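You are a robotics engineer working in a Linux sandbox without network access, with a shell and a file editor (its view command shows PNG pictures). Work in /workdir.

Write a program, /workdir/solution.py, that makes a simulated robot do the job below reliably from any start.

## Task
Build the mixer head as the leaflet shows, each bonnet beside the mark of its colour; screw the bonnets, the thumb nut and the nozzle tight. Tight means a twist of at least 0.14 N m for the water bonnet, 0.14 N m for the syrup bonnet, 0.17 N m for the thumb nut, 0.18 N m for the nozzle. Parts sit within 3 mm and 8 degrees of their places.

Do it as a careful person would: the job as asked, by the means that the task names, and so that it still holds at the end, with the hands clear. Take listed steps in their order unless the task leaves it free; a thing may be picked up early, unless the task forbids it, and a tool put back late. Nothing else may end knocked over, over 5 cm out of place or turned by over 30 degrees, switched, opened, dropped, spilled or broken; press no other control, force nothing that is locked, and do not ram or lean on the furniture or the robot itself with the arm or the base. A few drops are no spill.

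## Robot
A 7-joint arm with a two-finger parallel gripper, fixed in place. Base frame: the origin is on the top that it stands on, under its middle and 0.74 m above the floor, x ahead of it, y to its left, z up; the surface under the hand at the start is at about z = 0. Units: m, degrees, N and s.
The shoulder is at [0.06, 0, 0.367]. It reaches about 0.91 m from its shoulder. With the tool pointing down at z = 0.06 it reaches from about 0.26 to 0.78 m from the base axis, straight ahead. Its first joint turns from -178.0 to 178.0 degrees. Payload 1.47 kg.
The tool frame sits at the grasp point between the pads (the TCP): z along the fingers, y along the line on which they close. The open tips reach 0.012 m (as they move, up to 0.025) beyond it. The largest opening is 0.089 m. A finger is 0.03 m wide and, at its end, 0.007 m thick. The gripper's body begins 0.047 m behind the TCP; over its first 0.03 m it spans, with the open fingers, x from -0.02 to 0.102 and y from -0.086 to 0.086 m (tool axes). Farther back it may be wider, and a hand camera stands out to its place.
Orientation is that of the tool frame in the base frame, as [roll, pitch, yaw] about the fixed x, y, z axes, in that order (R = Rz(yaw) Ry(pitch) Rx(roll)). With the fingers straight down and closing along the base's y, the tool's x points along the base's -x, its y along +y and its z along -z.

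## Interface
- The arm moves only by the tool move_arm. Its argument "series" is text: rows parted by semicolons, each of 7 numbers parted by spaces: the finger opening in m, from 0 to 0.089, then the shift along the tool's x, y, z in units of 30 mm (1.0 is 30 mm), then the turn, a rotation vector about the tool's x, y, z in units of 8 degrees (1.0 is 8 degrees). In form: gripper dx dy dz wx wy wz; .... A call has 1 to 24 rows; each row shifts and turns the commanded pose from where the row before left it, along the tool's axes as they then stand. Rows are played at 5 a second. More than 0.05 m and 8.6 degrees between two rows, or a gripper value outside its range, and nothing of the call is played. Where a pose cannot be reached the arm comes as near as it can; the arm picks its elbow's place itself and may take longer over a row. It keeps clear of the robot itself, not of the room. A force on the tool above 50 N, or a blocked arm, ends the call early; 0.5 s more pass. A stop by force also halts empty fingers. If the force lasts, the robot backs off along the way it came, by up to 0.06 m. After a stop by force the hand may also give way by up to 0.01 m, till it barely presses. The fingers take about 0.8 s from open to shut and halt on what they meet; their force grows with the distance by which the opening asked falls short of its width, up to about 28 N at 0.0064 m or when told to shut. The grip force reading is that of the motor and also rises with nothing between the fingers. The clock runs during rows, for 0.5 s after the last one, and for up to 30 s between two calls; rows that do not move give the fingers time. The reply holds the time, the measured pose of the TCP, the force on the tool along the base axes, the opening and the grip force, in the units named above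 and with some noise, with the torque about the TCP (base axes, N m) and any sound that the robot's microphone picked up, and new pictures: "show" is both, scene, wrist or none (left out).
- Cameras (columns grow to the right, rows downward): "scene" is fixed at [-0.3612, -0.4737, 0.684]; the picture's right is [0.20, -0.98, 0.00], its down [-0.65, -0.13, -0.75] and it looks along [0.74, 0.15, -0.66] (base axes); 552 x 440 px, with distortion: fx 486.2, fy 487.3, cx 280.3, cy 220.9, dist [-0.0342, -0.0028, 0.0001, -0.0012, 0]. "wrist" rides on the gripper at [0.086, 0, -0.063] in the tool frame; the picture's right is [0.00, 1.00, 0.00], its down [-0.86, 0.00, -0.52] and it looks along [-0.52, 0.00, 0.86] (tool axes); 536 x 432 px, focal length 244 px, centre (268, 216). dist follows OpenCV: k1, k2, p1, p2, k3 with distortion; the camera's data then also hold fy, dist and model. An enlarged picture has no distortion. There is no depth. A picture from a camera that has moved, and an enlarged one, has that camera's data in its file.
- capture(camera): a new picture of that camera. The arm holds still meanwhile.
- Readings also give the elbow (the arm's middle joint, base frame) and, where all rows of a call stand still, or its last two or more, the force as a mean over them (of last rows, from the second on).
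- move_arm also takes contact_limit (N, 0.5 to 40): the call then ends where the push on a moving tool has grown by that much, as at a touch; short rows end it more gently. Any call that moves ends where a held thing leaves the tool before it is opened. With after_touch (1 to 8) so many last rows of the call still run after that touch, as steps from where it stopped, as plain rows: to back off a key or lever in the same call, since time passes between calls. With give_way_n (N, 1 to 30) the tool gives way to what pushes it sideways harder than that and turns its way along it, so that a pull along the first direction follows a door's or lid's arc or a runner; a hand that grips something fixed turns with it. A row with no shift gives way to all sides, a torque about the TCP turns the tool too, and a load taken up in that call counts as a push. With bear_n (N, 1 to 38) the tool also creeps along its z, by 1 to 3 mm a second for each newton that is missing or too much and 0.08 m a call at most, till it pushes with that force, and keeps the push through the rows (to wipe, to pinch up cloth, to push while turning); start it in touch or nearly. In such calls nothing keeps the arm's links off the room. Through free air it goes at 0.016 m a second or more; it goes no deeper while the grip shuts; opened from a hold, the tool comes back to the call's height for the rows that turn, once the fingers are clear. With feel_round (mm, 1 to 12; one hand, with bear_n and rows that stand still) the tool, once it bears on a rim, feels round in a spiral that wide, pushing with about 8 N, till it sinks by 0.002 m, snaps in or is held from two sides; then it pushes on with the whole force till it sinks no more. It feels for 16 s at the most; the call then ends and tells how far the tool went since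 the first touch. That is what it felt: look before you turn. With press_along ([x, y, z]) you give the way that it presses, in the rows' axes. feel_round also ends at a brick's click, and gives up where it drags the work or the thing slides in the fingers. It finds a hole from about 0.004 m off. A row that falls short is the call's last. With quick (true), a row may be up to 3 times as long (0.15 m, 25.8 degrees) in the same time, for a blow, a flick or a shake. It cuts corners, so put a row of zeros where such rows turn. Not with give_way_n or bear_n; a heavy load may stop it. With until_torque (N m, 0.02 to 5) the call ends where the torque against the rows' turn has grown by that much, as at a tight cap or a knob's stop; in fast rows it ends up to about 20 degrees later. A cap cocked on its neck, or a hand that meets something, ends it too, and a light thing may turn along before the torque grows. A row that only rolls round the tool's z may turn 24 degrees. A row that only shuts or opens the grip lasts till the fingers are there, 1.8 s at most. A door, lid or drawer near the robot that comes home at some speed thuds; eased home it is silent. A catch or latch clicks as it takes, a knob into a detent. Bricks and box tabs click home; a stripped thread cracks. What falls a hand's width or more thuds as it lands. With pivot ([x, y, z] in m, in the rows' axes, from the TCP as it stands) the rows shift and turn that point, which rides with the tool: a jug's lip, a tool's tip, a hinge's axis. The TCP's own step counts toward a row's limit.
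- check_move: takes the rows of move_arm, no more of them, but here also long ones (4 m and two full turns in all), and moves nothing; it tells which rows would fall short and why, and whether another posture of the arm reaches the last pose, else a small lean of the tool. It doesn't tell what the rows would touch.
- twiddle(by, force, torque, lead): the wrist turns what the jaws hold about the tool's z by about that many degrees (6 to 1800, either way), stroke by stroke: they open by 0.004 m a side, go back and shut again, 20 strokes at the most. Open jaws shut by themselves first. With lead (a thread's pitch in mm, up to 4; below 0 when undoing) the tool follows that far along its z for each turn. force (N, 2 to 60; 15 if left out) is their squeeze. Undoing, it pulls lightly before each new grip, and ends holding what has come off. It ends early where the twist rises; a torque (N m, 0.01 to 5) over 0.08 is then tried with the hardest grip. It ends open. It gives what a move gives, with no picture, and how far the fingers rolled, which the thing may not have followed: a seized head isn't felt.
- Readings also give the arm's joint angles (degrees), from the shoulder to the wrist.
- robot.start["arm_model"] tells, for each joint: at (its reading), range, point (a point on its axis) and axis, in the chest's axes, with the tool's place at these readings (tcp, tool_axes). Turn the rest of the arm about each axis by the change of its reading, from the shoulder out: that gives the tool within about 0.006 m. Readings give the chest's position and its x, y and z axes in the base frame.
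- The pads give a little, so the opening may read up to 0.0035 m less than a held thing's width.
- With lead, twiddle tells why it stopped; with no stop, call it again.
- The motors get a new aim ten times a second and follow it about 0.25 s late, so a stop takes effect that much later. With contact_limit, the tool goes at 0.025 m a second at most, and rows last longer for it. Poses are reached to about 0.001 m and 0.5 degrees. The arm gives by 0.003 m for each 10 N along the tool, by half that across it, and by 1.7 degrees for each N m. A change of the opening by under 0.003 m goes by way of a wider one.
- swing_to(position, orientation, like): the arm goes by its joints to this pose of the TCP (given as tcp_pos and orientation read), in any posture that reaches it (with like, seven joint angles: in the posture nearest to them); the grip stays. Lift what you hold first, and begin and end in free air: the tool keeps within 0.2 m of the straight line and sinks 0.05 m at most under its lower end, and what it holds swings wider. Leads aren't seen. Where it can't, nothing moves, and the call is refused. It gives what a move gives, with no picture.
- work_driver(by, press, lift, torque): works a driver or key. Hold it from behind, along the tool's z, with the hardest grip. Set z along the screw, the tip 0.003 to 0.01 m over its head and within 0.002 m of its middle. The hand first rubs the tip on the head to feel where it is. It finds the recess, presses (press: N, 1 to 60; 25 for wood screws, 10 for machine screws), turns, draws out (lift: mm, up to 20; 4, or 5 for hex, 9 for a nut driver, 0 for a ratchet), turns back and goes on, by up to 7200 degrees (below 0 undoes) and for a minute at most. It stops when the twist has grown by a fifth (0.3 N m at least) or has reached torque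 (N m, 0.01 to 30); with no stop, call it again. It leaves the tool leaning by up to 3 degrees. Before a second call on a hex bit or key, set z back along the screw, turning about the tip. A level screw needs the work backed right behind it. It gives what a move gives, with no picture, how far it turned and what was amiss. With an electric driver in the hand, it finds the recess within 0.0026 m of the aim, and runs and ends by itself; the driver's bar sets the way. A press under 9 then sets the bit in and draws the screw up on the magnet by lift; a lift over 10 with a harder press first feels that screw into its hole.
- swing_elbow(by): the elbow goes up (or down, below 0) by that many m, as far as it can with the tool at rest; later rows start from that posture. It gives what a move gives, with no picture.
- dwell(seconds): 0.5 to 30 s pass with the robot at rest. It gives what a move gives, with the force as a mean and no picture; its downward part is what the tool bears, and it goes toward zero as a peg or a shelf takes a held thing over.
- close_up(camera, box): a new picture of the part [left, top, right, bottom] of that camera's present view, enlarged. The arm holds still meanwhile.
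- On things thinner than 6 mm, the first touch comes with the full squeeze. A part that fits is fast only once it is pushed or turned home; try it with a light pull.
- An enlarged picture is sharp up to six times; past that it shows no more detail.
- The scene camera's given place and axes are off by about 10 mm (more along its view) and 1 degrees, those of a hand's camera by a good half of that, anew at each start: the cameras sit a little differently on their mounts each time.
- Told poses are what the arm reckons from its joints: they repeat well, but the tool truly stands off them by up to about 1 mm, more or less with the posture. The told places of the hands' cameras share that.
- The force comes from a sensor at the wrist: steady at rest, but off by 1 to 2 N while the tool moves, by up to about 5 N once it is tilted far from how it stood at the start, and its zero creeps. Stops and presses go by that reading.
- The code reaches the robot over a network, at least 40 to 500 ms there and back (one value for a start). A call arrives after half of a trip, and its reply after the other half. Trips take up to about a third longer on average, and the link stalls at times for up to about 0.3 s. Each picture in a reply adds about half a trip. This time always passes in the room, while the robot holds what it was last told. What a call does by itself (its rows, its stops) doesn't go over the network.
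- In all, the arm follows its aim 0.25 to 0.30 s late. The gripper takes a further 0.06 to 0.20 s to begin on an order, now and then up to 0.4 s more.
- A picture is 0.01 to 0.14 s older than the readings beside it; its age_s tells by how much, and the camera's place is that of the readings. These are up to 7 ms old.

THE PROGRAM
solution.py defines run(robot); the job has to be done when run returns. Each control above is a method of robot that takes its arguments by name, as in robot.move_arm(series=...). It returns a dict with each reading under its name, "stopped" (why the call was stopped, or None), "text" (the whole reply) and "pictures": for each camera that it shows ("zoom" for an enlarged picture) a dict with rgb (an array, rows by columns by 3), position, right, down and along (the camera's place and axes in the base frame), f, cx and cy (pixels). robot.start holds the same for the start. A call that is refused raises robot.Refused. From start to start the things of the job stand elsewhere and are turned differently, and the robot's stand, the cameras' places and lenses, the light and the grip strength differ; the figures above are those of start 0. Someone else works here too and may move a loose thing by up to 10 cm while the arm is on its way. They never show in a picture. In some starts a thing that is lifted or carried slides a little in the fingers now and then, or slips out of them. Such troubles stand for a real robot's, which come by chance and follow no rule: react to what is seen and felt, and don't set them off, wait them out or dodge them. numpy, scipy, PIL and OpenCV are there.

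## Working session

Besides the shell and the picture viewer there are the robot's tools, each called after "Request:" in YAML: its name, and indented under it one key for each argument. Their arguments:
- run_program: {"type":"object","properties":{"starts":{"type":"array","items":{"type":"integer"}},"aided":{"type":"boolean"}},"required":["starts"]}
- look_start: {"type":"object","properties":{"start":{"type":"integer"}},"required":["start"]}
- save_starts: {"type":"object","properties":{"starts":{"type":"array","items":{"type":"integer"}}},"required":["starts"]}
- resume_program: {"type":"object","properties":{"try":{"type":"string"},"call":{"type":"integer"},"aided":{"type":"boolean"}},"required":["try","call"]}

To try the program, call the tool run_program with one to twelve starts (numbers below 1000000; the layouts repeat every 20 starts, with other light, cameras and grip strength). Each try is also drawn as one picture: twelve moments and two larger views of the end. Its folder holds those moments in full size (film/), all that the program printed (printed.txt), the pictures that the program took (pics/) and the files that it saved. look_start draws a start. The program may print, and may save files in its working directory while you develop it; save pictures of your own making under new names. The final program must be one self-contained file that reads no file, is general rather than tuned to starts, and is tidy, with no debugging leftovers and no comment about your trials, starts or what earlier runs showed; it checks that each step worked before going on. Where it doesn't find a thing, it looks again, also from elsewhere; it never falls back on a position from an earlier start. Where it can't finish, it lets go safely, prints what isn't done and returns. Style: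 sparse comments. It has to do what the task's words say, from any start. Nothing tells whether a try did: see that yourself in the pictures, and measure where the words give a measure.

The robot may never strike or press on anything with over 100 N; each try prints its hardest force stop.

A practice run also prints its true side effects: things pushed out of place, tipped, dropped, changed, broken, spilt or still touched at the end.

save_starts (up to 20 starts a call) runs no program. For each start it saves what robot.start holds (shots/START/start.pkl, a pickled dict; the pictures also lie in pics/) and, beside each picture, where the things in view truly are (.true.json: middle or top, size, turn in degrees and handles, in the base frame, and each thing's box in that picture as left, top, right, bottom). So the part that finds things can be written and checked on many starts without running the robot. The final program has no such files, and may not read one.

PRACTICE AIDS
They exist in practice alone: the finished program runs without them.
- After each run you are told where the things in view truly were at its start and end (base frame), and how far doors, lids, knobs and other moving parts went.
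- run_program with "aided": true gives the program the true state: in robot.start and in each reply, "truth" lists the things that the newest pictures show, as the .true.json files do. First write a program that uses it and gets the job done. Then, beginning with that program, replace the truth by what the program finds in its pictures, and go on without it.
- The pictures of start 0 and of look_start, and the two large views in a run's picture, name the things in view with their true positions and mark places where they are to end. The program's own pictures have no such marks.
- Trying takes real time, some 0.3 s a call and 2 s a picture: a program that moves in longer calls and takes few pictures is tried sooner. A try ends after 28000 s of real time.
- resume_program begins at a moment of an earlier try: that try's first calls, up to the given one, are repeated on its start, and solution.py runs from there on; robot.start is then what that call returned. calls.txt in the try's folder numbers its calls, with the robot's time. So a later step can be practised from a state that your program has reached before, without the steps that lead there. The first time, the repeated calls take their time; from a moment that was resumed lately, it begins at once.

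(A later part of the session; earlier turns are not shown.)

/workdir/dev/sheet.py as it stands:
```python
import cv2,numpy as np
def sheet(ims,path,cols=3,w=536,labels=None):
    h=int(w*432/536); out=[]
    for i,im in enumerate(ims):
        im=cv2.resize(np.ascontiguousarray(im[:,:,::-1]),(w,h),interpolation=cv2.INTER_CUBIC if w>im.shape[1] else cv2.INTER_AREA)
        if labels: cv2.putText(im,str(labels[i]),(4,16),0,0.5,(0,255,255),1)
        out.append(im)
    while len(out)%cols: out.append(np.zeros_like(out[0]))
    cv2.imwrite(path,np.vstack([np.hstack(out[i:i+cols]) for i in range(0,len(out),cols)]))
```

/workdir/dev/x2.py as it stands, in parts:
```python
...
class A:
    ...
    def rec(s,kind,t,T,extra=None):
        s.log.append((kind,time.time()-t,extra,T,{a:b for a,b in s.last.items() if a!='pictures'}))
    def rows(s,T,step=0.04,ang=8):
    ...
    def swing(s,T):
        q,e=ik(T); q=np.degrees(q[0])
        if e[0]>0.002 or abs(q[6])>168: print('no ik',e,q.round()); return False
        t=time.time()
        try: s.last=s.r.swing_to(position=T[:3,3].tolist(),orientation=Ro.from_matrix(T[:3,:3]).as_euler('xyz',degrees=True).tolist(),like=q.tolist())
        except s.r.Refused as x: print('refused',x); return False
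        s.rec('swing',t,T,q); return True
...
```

View /workdir/tmp/a.png

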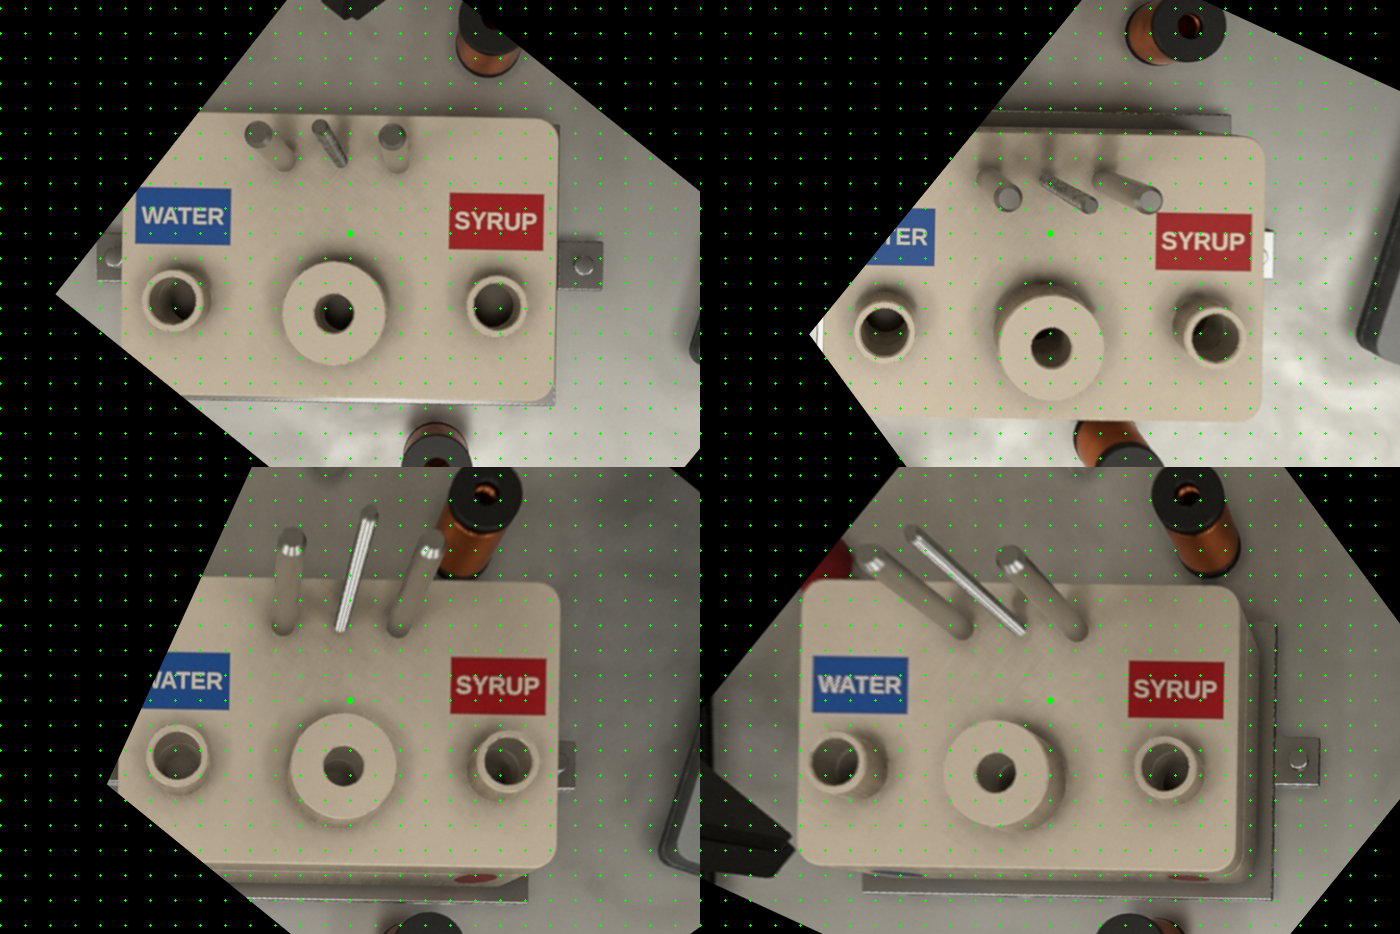

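```bash
cd /workdir; cat > dev/fit0.py <<'E'
# offline tools: generic edge fitting with numeric jacobians
import numpy as np, cv2, pickle, sys
sys.path.insert(0,'/workdir/dev')
from scipy.spatial.transform import Rotation as Ro
from scipy.optimize import least_squares
def unit(v): return v/(np.linalg.norm(v,axis=-1,keepdims=True)+1e-12)
class V:
    def __init__(s,p,blur=0.8):
        s.p=p; s.R0=Ro.from_matrix(np.array([p['right'],p['down'],p['along']])).as_matrix(); s.c0=np.array(p['position']); s.f=p['f']; s.pp=np.array([p['cx'],p['cy']])
        s.img=cv2.GaussianBlur(p['rgb'].astype('f4'),(0,0),blur); s.set(np.zeros(6))
    def set(s,h,e=None):
        s.R=Ro.from_rotvec(h[3:]).as_matrix()@s.R0; s.c=s.c0+s.R0.T@h[:3]
        if e is not None: s.R=s.R@Ro.from_rotvec(e[3:]).as_matrix(); s.c=s.c+e[:3]
    def proj(s,X):
        d=(X-s.c)@s.R.T; return s.pp+s.f*d[...,:2]/d[...,2:]
    def sample(s,uv):
        return cv2.remap(s.img,uv[...,0].astype('f4'),uv[...,1].astype('f4'),cv2.INTER_CUBIC,borderMode=cv2.BORDER_REPLICATE)
    def edges(s,X,Tn,reach,sig=None):
        u=s.proj(X); t=unit(s.proj(X+1e-5*Tn)-u); n=t[:,::-1]*[1,-1]
        k=np.arange(-reach-1,reach+1.01,0.5)
        pr=sum(s.sample(u[:,None]+k[None,:,None]*n[:,None]+o*t[:,None]) for o in(-2,-1,0,1,2))/5
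        g=np.linalg.norm(pr[:,2:]-pr[:,:-2],axis=2); k=k[1:-1]
        pk=(g[:,1:-1]>=g[:,2:])&(g[:,1:-1]>g[:,:-2]); w=np.where(pk,g[:,1:-1]*np.exp(-.5*(k[1:-1]/(sig or reach*.6))**2),0)
        j=w.argmax(1)+1; i=np.arange(len(j)); a,b,c=g[i,j-1],g[i,j],g[i,j+1]
        off=k[j]+0.25*np.clip((a-c)/(a-2*b+c-1e-9),-1,1)
        H,W=s.img.shape[:2]; ok=(u[:,0]>4)&(u[:,0]<W-5)&(u[:,1]>4)&(u[:,1]<H-5)&(w.max(1)>0)
        return u+off[:,None]*n,n,np.where(ok,np.clip((b-2)/8,0,1),0)
def circle(c,r,n=40):
    a=np.arange(n)*2*np.pi/n; e=np.stack([np.cos(a),np.sin(a),0*a],1); return np.asarray(c)+r*e,np.stack([-e[:,1],e[:,0],0*a],1)
def seg(a,b,n):
    a,b=np.array(a,float),np.array(b,float); t=np.linspace(0.08,.92,n)[:,None]; return a+t*(b-a),np.tile(unit(b-a),(n,1))
def box(cx,cy,w,h,z,n=12,cut=0):
    P=[(cx-w,cy-h,z),(cx+w,cy-h,z),(cx+w,cy+h,z),(cx-w,cy+h,z)]; return [seg(P[i],P[(i+1)%4],n) for i in range(4)]
def sides(c,r,z0,z1,eye,n=12):
    d=eye[:2]-c; D=np.linalg.norm(d); a=np.arctan2(d[1],d[0]); b=np.arccos(min(1,r/D))
    return [seg([c[0]+r*np.cos(a+s*b),c[1]+r*np.sin(a+s*b),z0],[c[0]+r*np.cos(a+s*b),c[1]+r*np.sin(a+s*b),z1],n) for s in(1,-1)]
def draw(v,X,scale=1,w=None):
    im=cv2.resize(v.p['rgb'],None,fx=scale,fy=scale,interpolation=cv2.INTER_CUBIC)
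    for i,u in enumerate(v.proj(X)):
        q=((u+.5)*scale-.5).round().astype(int)
        if 0<=q[0]<im.shape[1] and 0<=q[1]<im.shape[0]: im[q[1],q[0]]=(0,255,0); im[max(q[1]-1,0),q[0]]=(0,255,0)
    return im
def pics(run,tag=None):
    return [l[2] for l in pickle.load(open(f'/workdir/runs/{run}/log.pkl','rb')) if l[0]=='pic' and (tag is None or l[2]['tag']==tag)]
E
cat > dev/bodycal.py <<'E'
from fit0 import *
from sheet import sheet
np.set_printoptions(precision=2,suppress=True,linewidth=200)
G=dict(H=45,lx=61.5,ly=16,lw=18.5,lh=11,W=85,D=55,sx=61.5,sy=-16,sh=10,sro=11.5,sri=9.5,by=-20,bh=12,bro=20,bri=7.5,px=22,py=38,pr=5,ph=42,ptr=3.5,sr=3,sth=52,str_=2)
K=list(G)
def model(g,eye,stage):
    g=dict(zip(K,g)); H=g['H']; L=box(-g['lx'],g['ly'],g['lw'],g['lh'],H)+box(g['lx'],g['ly'],g['lw'],g['lh'],H)
    if stage>0:
        L+=box(0,0,g['W'],g['D'],H-.5,14)
        for s in(-1,1): L+=[circle([s*g['sx'],g['sy'],H+g['sh']],g['sro']),circle([s*g['sx'],g['sy'],H+g['sh']],g['sri'])]
        L+=[circle([0,g['by'],H+g['bh']],g['bro']),circle([0,g['by'],H+g['bh']],g['bri'])]
    if stage>1:
        for s in(-1,1): L+=sides(np.array([s*g['px'],g['py']]),g['pr'],H+8,H+36,eye)+[circle([s*g['px'],g['py'],H+g['ph']],g['ptr'],16)]
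        L+=sides(np.array([0,g['py']]),g['sr'],H+8,H+46,eye)+[circle([0,g['py'],H+g['sth']],g['str_'],16)]
    return np.vstack([l[0] for l in L]),np.vstack([l[1] for l in L])
def blobs(v):
    im=v.p['rgb'].astype(float); out={}
    for name,m in(('b',im[...,2]>1.6*im[...,0]+5),('r',(im[...,1]<0.36*im[...,0])&(im[...,2]>0.9*im[...,1]))):
        n,lab,st,ce=cv2.connectedComponentsWithStats(cv2.morphologyEx(m.astype('u1'),cv2.MORPH_CLOSE,np.ones((9,9))))
        out[name]=[ce[i] for i in range(1,n) if st[i,4]>1000 and st[i,0]>0 and st[i,1]>0 and st[i,0]+st[i,2]<536 and st[i,1]+st[i,3]<432]
    return out
def world(b,X): return X/1000@Ro.from_euler('z',b[2]).as_matrix().T+[b[0],b[1],0]
def local(b,c): return (c-[b[0],b[1],0])@Ro.from_euler('z',b[2]).as_matrix()*1000
out={}
for run,b0 in(('005_start11',[.338,.308,np.radians(-179.5)]),('005_start0',[.405,-.27,np.radians(0)])):
    vs=[V(p) for p in pics(run,'body')]; g0=np.array([G[k] for k in K],float); n=len(vs)
    obs=[]
    for i,v in enumerate(vs):
        for nm,l in blobs(v).items():
            X=world(b0,np.array([61.5 if nm=='r' else -61.5,16,45]))
            if l:
                u=min(l,key=lambda u:np.linalg.norm(u-v.proj(X)))
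                if np.linalg.norm(u-v.proj(X))<70: obs.append((i,nm,u))
    def r0(x):
        for v in vs: v.set(x[3:9])
        return np.r_[np.concatenate([vs[i].proj(world(x,np.array([61.5 if nm=='r' else -61.5,16,x[9]*1000])))-u for i,nm,u in obs]),x[3:6]/.005,x[6:9]/.01]
    s=least_squares(r0,np.r_[b0,np.zeros(6),.045],loss='soft_l1'); print(s.x[:3],s.x[3:]*1000,np.median(abs(s.fun)))
    g0[0]=s.x[9]*1000
    x=np.r_[s.x[:9],g0,np.zeros(6*n)]; ng=len(K)
    def setv(x):
        for i,v in enumerate(vs): v.set(x[3:9],x[9+ng+6*i:][:6])
    for stage,reach in((0,8),(0,4),(1,8),(1,4),(2,8),(2,5),(2,3),(2,2)):
        setv(x); E=[]
        for v in vs:
            X,T=model(x[9:9+ng],local(x,v.c),stage); E.append(v.edges(world(x,X),world([0,0,x[2]],T)*1000,reach))
        eyes=[local(x,v.c) for v in vs]
        def res(x):
            setv(x); R=[]; 
            for v,(u,nn,w),ey in zip(vs,E,eyes): R.append(((v.proj(world(x,model(x[9:9+ng],ey,stage)[0]))-u)*nn).sum(1)*w)
            e=x[9+ng:].reshape(-1,6)
            return np.concatenate(R),np.r_[(e[:,:3]/.0003).ravel(),(e[:,3:]/.0007).ravel(),(x[9:9+ng]-g0)/5,x[3:6]/.005,x[6:9]/.01]
        for it in range(4):
            r,p=res(x); 
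            if it==0:
                J=np.array([(np.concatenate(res(x+d))-np.r_[r,p])/1e-6 for d in np.eye(len(x))*1e-6]).T
            w=np.r_[1/np.sqrt(1+(r/(reach*.15))**2),np.ones(len(p))]
            x=x-np.linalg.lstsq(J*w[:,None],np.r_[r,p]*w,rcond=None)[0]
        g0=0.5*g0+0.5*x[9:9+ng]
    print(run,'med',np.median(abs(r[r!=0])),x[:2]*1000,np.degrees(x[2]),'he',x[3:6]*1000,np.degrees(x[6:9])); print({k:round(float(a),2) for k,a in zip(K,x[9:])})
    e=x[9+ng:].reshape(-1,6); print('view err',(e[:,:3].std(0)*1000),np.degrees(e[:,3:].std(0)))
    setv(x); out[run]=x[:9]
    if run=='005_start11': sheet([draw(v,world(x,model(x[9:9+ng],local(x,v.c),2)[0]),2) for v in (vs[1],vs[3],vs[5],vs[8])],'/workdir/tmp/a.png',2,900)
pickle.dump(out,open('/workdir/tmp/cal.pkl','wb'))
E
cd dev; time python3 bodycal.py
```

```text
[ 0.35  0.31 -3.14] [ 0.15 -5.58  3.09  1.87  3.27  1.74 39.48] 0.33414007544864144
005_start11 med 0.1531317124374657 [346.84 305.85] -179.91482001147222 he [ 0.24 -6.01  0.78] [ 0.13  0.17 -0.21]
{'H': 40.13, 'lx': 62.27, 'ly': 14.86, 'lw': 18.81, 'lh': 11.22, 'W': 86.59, 'D': 56.42, 'sx': 62.23, 'sy': -18.84, 'sh': 8.81, 'sro': 8.96, 'sri': 8.96, 'by': -22.63, 'bh': 10.65, 'bro': 19.61, 'bri': 7.45, 'px': 22.61, 'py': 37.91, 'pr': 4.64, 'ph': 41.09, 'ptr': 3.45, 'sr': 2.78, 'sth': 50.31, 'str_': 2.47}
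view err [0.11 0.1  0.1 ] [0.01 0.01 0.01]
[ 0.4  -0.26  0.01] [-4.33 -1.14 11.53  0.22 -6.88 -5.98 39.77] 0.3015919234799753
005_start0 med 0.2632775651307313 [ 400.74 -254.7 ] 0.26995880565924746 he [-5.33 -2.05 -0.03] [ 0.16 -0.55 -0.57]
{'H': 40.56, 'lx': 64.42, 'ly': 15.41, 'lw': 19.37, 'lh': 11.54, 'W': 83.94, 'D': 58.39, 'sx': 63.48, 'sy': -18.16, 'sh': 9.1, 'sro': 10.62, 'sri': 10.61, 'by': -23.4, 'bh': 10.95, 'bro': 20.32, 'bri': 7.66, 'px': 23.34, 'py': 39.11, 'pr': 4.8, 'ph': 39.1, 'ptr': 3.42, 'sr': 2.07, 'sth': 48.33, 'str_': 2.14}
view err [0.14 0.12 0.12] [0.01 0.01 0.01]
real	0m7.718s
user	0m9.987s
sys	0m0.195s
```

View /workdir/tmp/a.png

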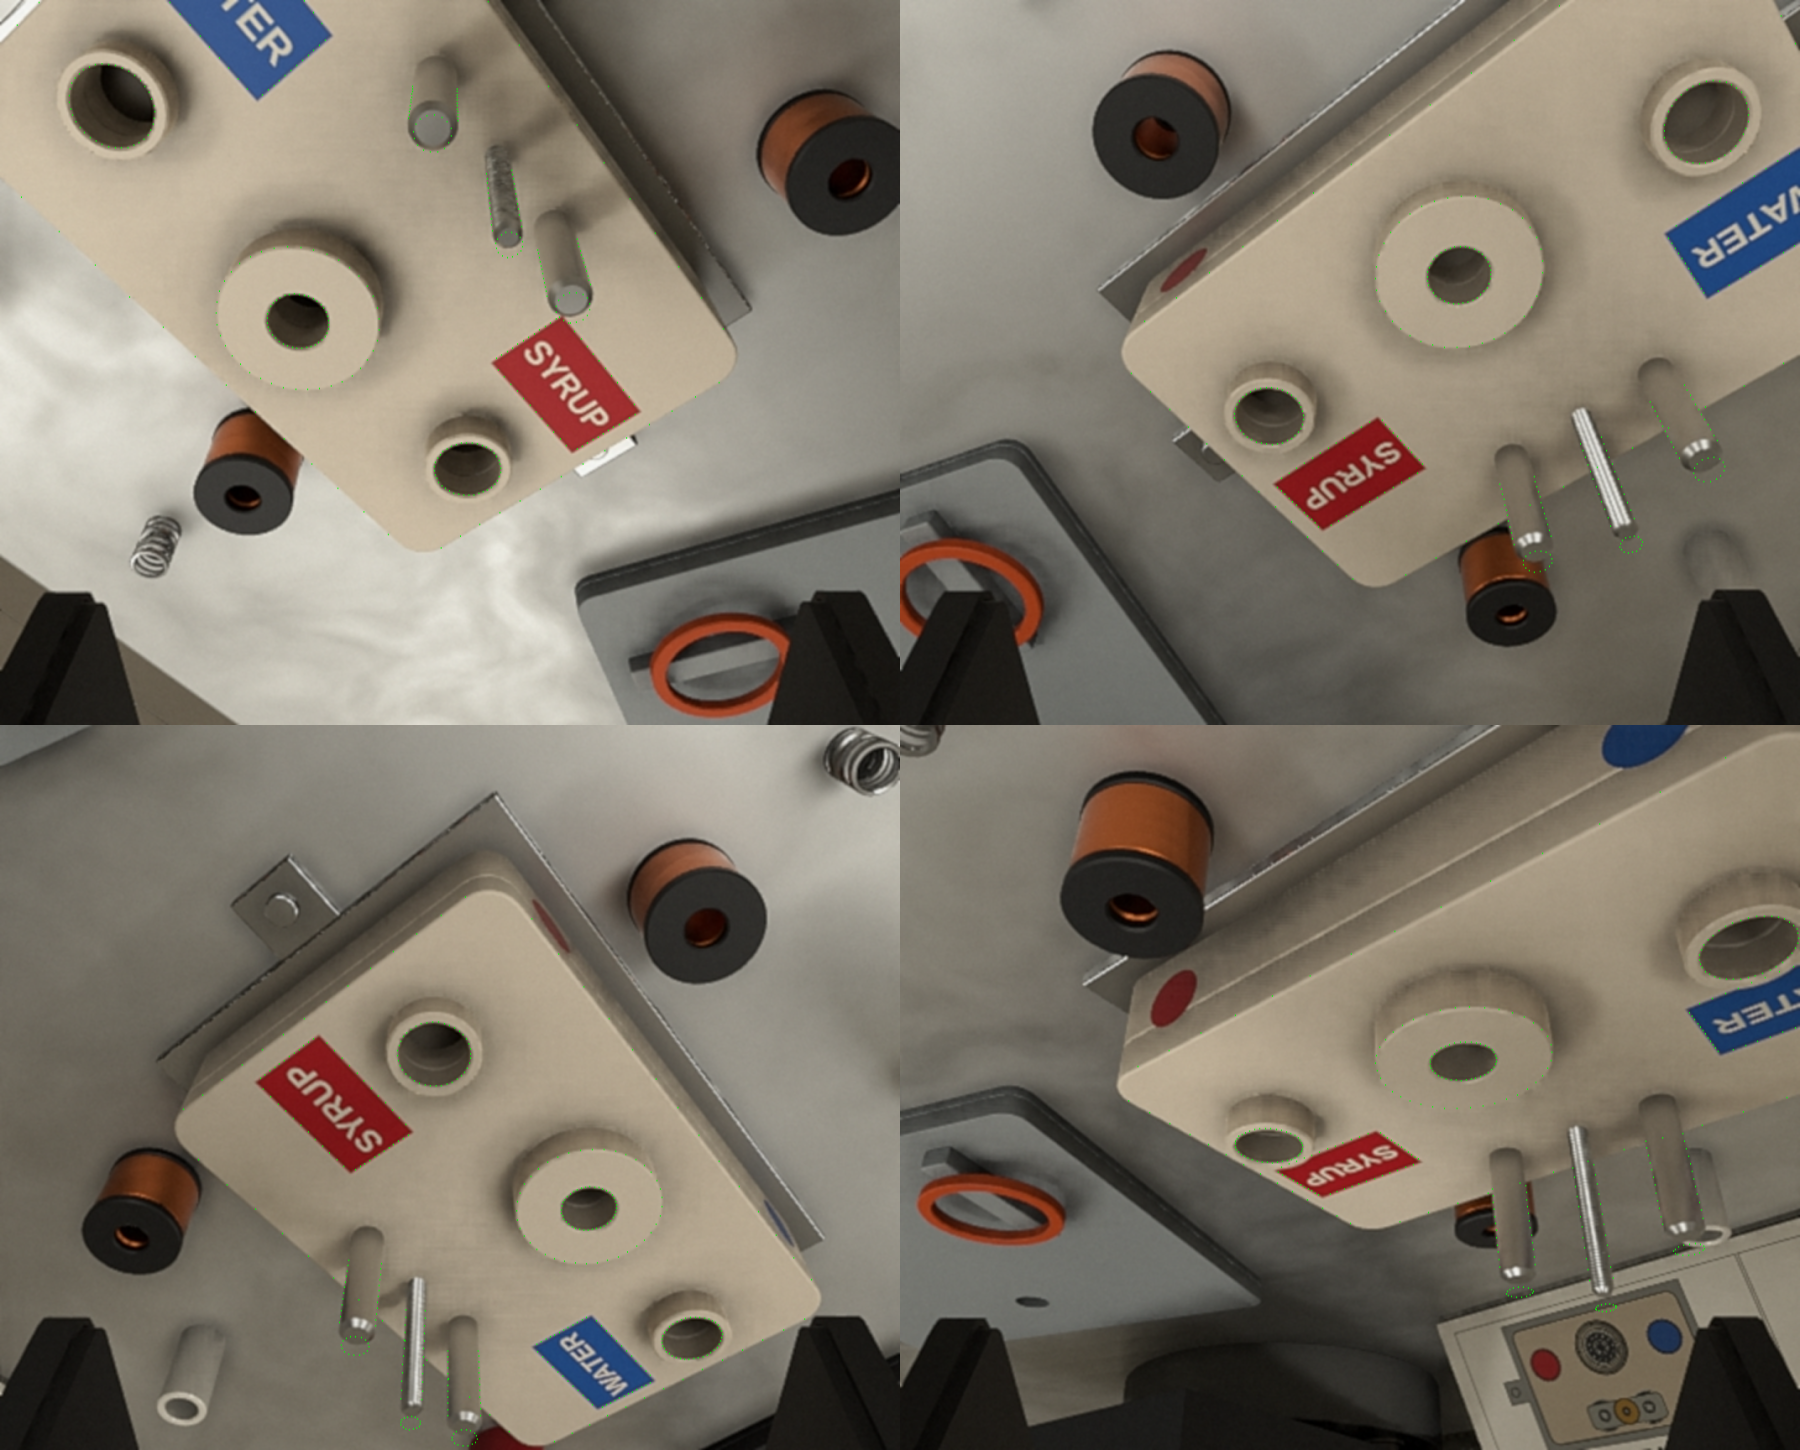

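```bash
cd /workdir/dev; cat > lay.py <<'E'
from fit0 import *
import json
np.set_printoptions(precision=3,suppress=True,linewidth=200)
def wb(p):
    im=p['rgb'].astype('f4')+3; g=im[(im.min(2)>60)&(im.max(2)<235)]; r=np.median(g/g.mean(1,keepdims=True),0); return im/r
def find(p):
    v=V(p); im=wb(p); R,G,B=im[...,0],im[...,1],im[...,2]
    blue=(B>1.45*R)&(B>1.1*G); red=(R>1.7*G)&(B>0.85*G)
    def bl(m):
        n,lab,st,ce=cv2.connectedComponentsWithStats(cv2.morphologyEx(m.astype('u1'),cv2.MORPH_CLOSE,np.ones((3,3))))
        r=np.c_[(ce[1:]-v.pp)/v.f,np.ones(n-1)]@v.R; X=v.c+r*((.04-v.c[2])/r[:,2])[:,None]; return X[st[1:,4]>25]
    best=(-9,None)
    for b in bl(blue):
        for r in bl(red):
            d=np.linalg.norm(r-b)
            if abs(d-.126)>.015: continue
            ex=(r-b)/d; ey=np.array([-ex[1],ex[0],0]); c=(r+b)/2-0.015*ey
            gx,gy=np.meshgrid(np.linspace(-.075,.075,16),np.linspace(-.048,.048,10)); P=c+gx[...,None]*ex+gy[...,None]*ey
            u=v.proj(P); col=cv2.remap(im,u[...,0].astype('f4'),u[...,1].astype('f4'),1)+1e-3
            cream=(col[...,0]/col[...,2]>1.05)&(col[...,0]/col[...,2]<1.4)&(col.mean(2)>90)
            s=cream.mean()
            if s>best[0]: best=(s,c,np.degrees(np.arctan2(ex[1],ex[0])))
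    return best
W=np.full((700,1300,3),255,'u1'); out={}
col=dict(sleeve=(120,120,120),piston=(200,100,255),spring=(0,160,0),coil=(0,90,200),yoke=(0,0,0),seal=(0,140,255),diffuser=(60,0,60),bonnet=(255,0,0),nut=(0,200,220),nozzle=(160,160,0),board=(0,0,255),leaflet=(0,0,255))
for s in range(20):
    d=pickle.load(open(f'../shots/{s}/start.pkl','rb')); a=find(d['pictures']['wrist']); b=find(d['pictures']['scene'])
    c=a if a[0]>.5 else b; R=Ro.from_euler('z',c[2],degrees=True).as_matrix(); out[s]=(c[1],c[2])
    th=json.load(open(f'../shots/{s}/pics/000_scene.true.json'))['things']
    ex=[(t['name'][:6],((np.array(t['centre'])-c[1])@R)[:2],round((t['yaw']-c[2]+180)%360-180)) for t in th if t['name'].split()[-1] in('board','leaflet')]
    print(s,round(a[0],2),round(b[0],2),c[1][:2],round(c[2]),'base',((-c[1])@R)[:2],ex)
    for t in th:
        X=(np.array(t['centre'])-c[1])@R; cv2.circle(W,(int(650+X[0]*1000),int(400-X[1]*1000)),4 if not t['tilt'] else 8,col[t['name'].split()[-1]],-1 if not t['tilt'] else 2)
    X=-c[1]@R; cv2.putText(W,str(s),(int(650+X[0]*1000),int(400-X[1]*1000)),0,.5,(0,0,0),1)
cv2.rectangle(W,(650-88,400-57),(650+88,400+57),(0,0,0)); 
for x in range(50,1300,100):
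    for y in range(0,700,100): cv2.drawMarker(W,(x,y),(200,200,200),0,6)
cv2.imwrite('../tmp/a.png',W); pickle.dump(out,open('../tmp/bodies.pkl','wb'))
E
python3 lay.py
python3 - <<'E'
import pickle,cv2,numpy as np
from fit0 import *
ims=[]
for s in (9,7,13,4):
    p=pickle.load(open(f'../shots/{s}/start.pkl','rb'))['pictures']['scene']; v=V(p)
    a=np.arange(-.3,.3,.00125); X,Y=np.meshgrid(a,-a); P=np.stack([X,Y,.1+0*X],-1); u=v.proj(P)
    k=p.get('dist',[0]*5); n=(u-v.pp)/v.f; r2=(n**2).sum(-1,keepdims=True); u=v.pp+v.f*n*(1+k[0]*r2+k[1]*r2*r2)
    im=(255*(cv2.remap(p['rgb'],u[...,0].astype('f4'),u[...,1].astype('f4'),1)/255)**.6).astype('u1')
    for x in range(0,480,40):
        for y in range(0,480,40): cv2.circle(im,(x,y),3 if x==y==240 else 1,(255,0,0),-1)
    ims.append(im)
cv2.imwrite('../tmp/b.png',np.hstack(ims)[:,:,::-1])
E
```

```text
0 0.16 0.21 [ 0.382 -0.232] 1 base [-0.378  0.238] [('regula', array([-0.252, -0.039]), -1)]
1 0.72 0.19 [0.469 0.174] 45 base [-0.454  0.208] [('regula', array([-0.275, -0.016]), 0)]
2 0.82 0.13 [ 0.252 -0.401] 90 base [0.401 0.252] [('nozzle', array([ 0.284, -0.016]), 4)]
3 0.69 0.25 [ 0.257 -0.295] 89 base [0.29  0.262] [('mixer ', array([-0.074,  0.337]), 1)]
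4 -9 0.39 [ 0.314 -0.414] -45 base [-0.514  0.071] [('mixer ', array([0.091, 0.31 ]), 11)]
5 -9 0.21 [ 0.295 -0.397] 90 base [0.395 0.297] [('nozzle', array([0.265, 0.016]), -26)]
6 0.16 0.76 [0.508 0.037] 0 base [-0.508 -0.035] [('regula', array([-0.278, -0.011]), 0)]
7 0.13 0.3 [0.687 0.025] 156 base [0.617 0.304] [('regula', array([0.269, 0.362]), -155)]
8 0.08 0.22 [ 0.483 -0.107] 135 base [0.417 0.266] [('nozzle', array([0.335, 0.003]), -19)]
9 0.29 0.17 [ 0.432 -0.215] 0 base [-0.433  0.214] [('regula', array([-0.252, -0.011]), 0)]
10 0.4 0.21 [ 0.378 -0.425] 135 base [ 0.567 -0.034] [('mixer ', array([0.087, 0.405]), 3)]
11 0.22 0.15 [0.335 0.308] 180 base [0.333 0.311] [('mixer ', array([-0.056,  0.32 ]), 6)]
12 -9 0.09 [ 0.44  -0.171] 135 base [0.433 0.188] [('nozzle', array([ 0.241, -0.054]), 15)]
13 0.52 0.14 [ 0.463 -0.108] 135 base [0.402 0.253] [('regula', array([-0.278, -0.033]), -3)]
14 0.22 0.14 [0.535 0.101] 180 base [0.535 0.101] [('mixer ', array([0.005, 0.347]), -4)]
15 0.14 0.12 [0.441 0.32 ] 45 base [-0.537  0.09 ] [('mixer ', array([0.113, 0.313]), -3)]
16 0.22 0.39 [ 0.269 -0.281] 92 base [0.288 0.26 ] [('mixer ', array([-0.125,  0.345]), -13)]
17 0.05 0.16 [0.437 0.319] 180 base [0.437 0.319] [('nozzle', array([0.304, 0.04 ]), -24)]
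18 0.23 0.14 [0.488 0.248] -180 base [0.488 0.247] [('nozzle', array([0.221, 0.056]), 3)]
19 0.33 0.09 [0.558 0.121] 179 base [0.557 0.127] [('nozzle', array([0.245, 0.047]), 2)]
```

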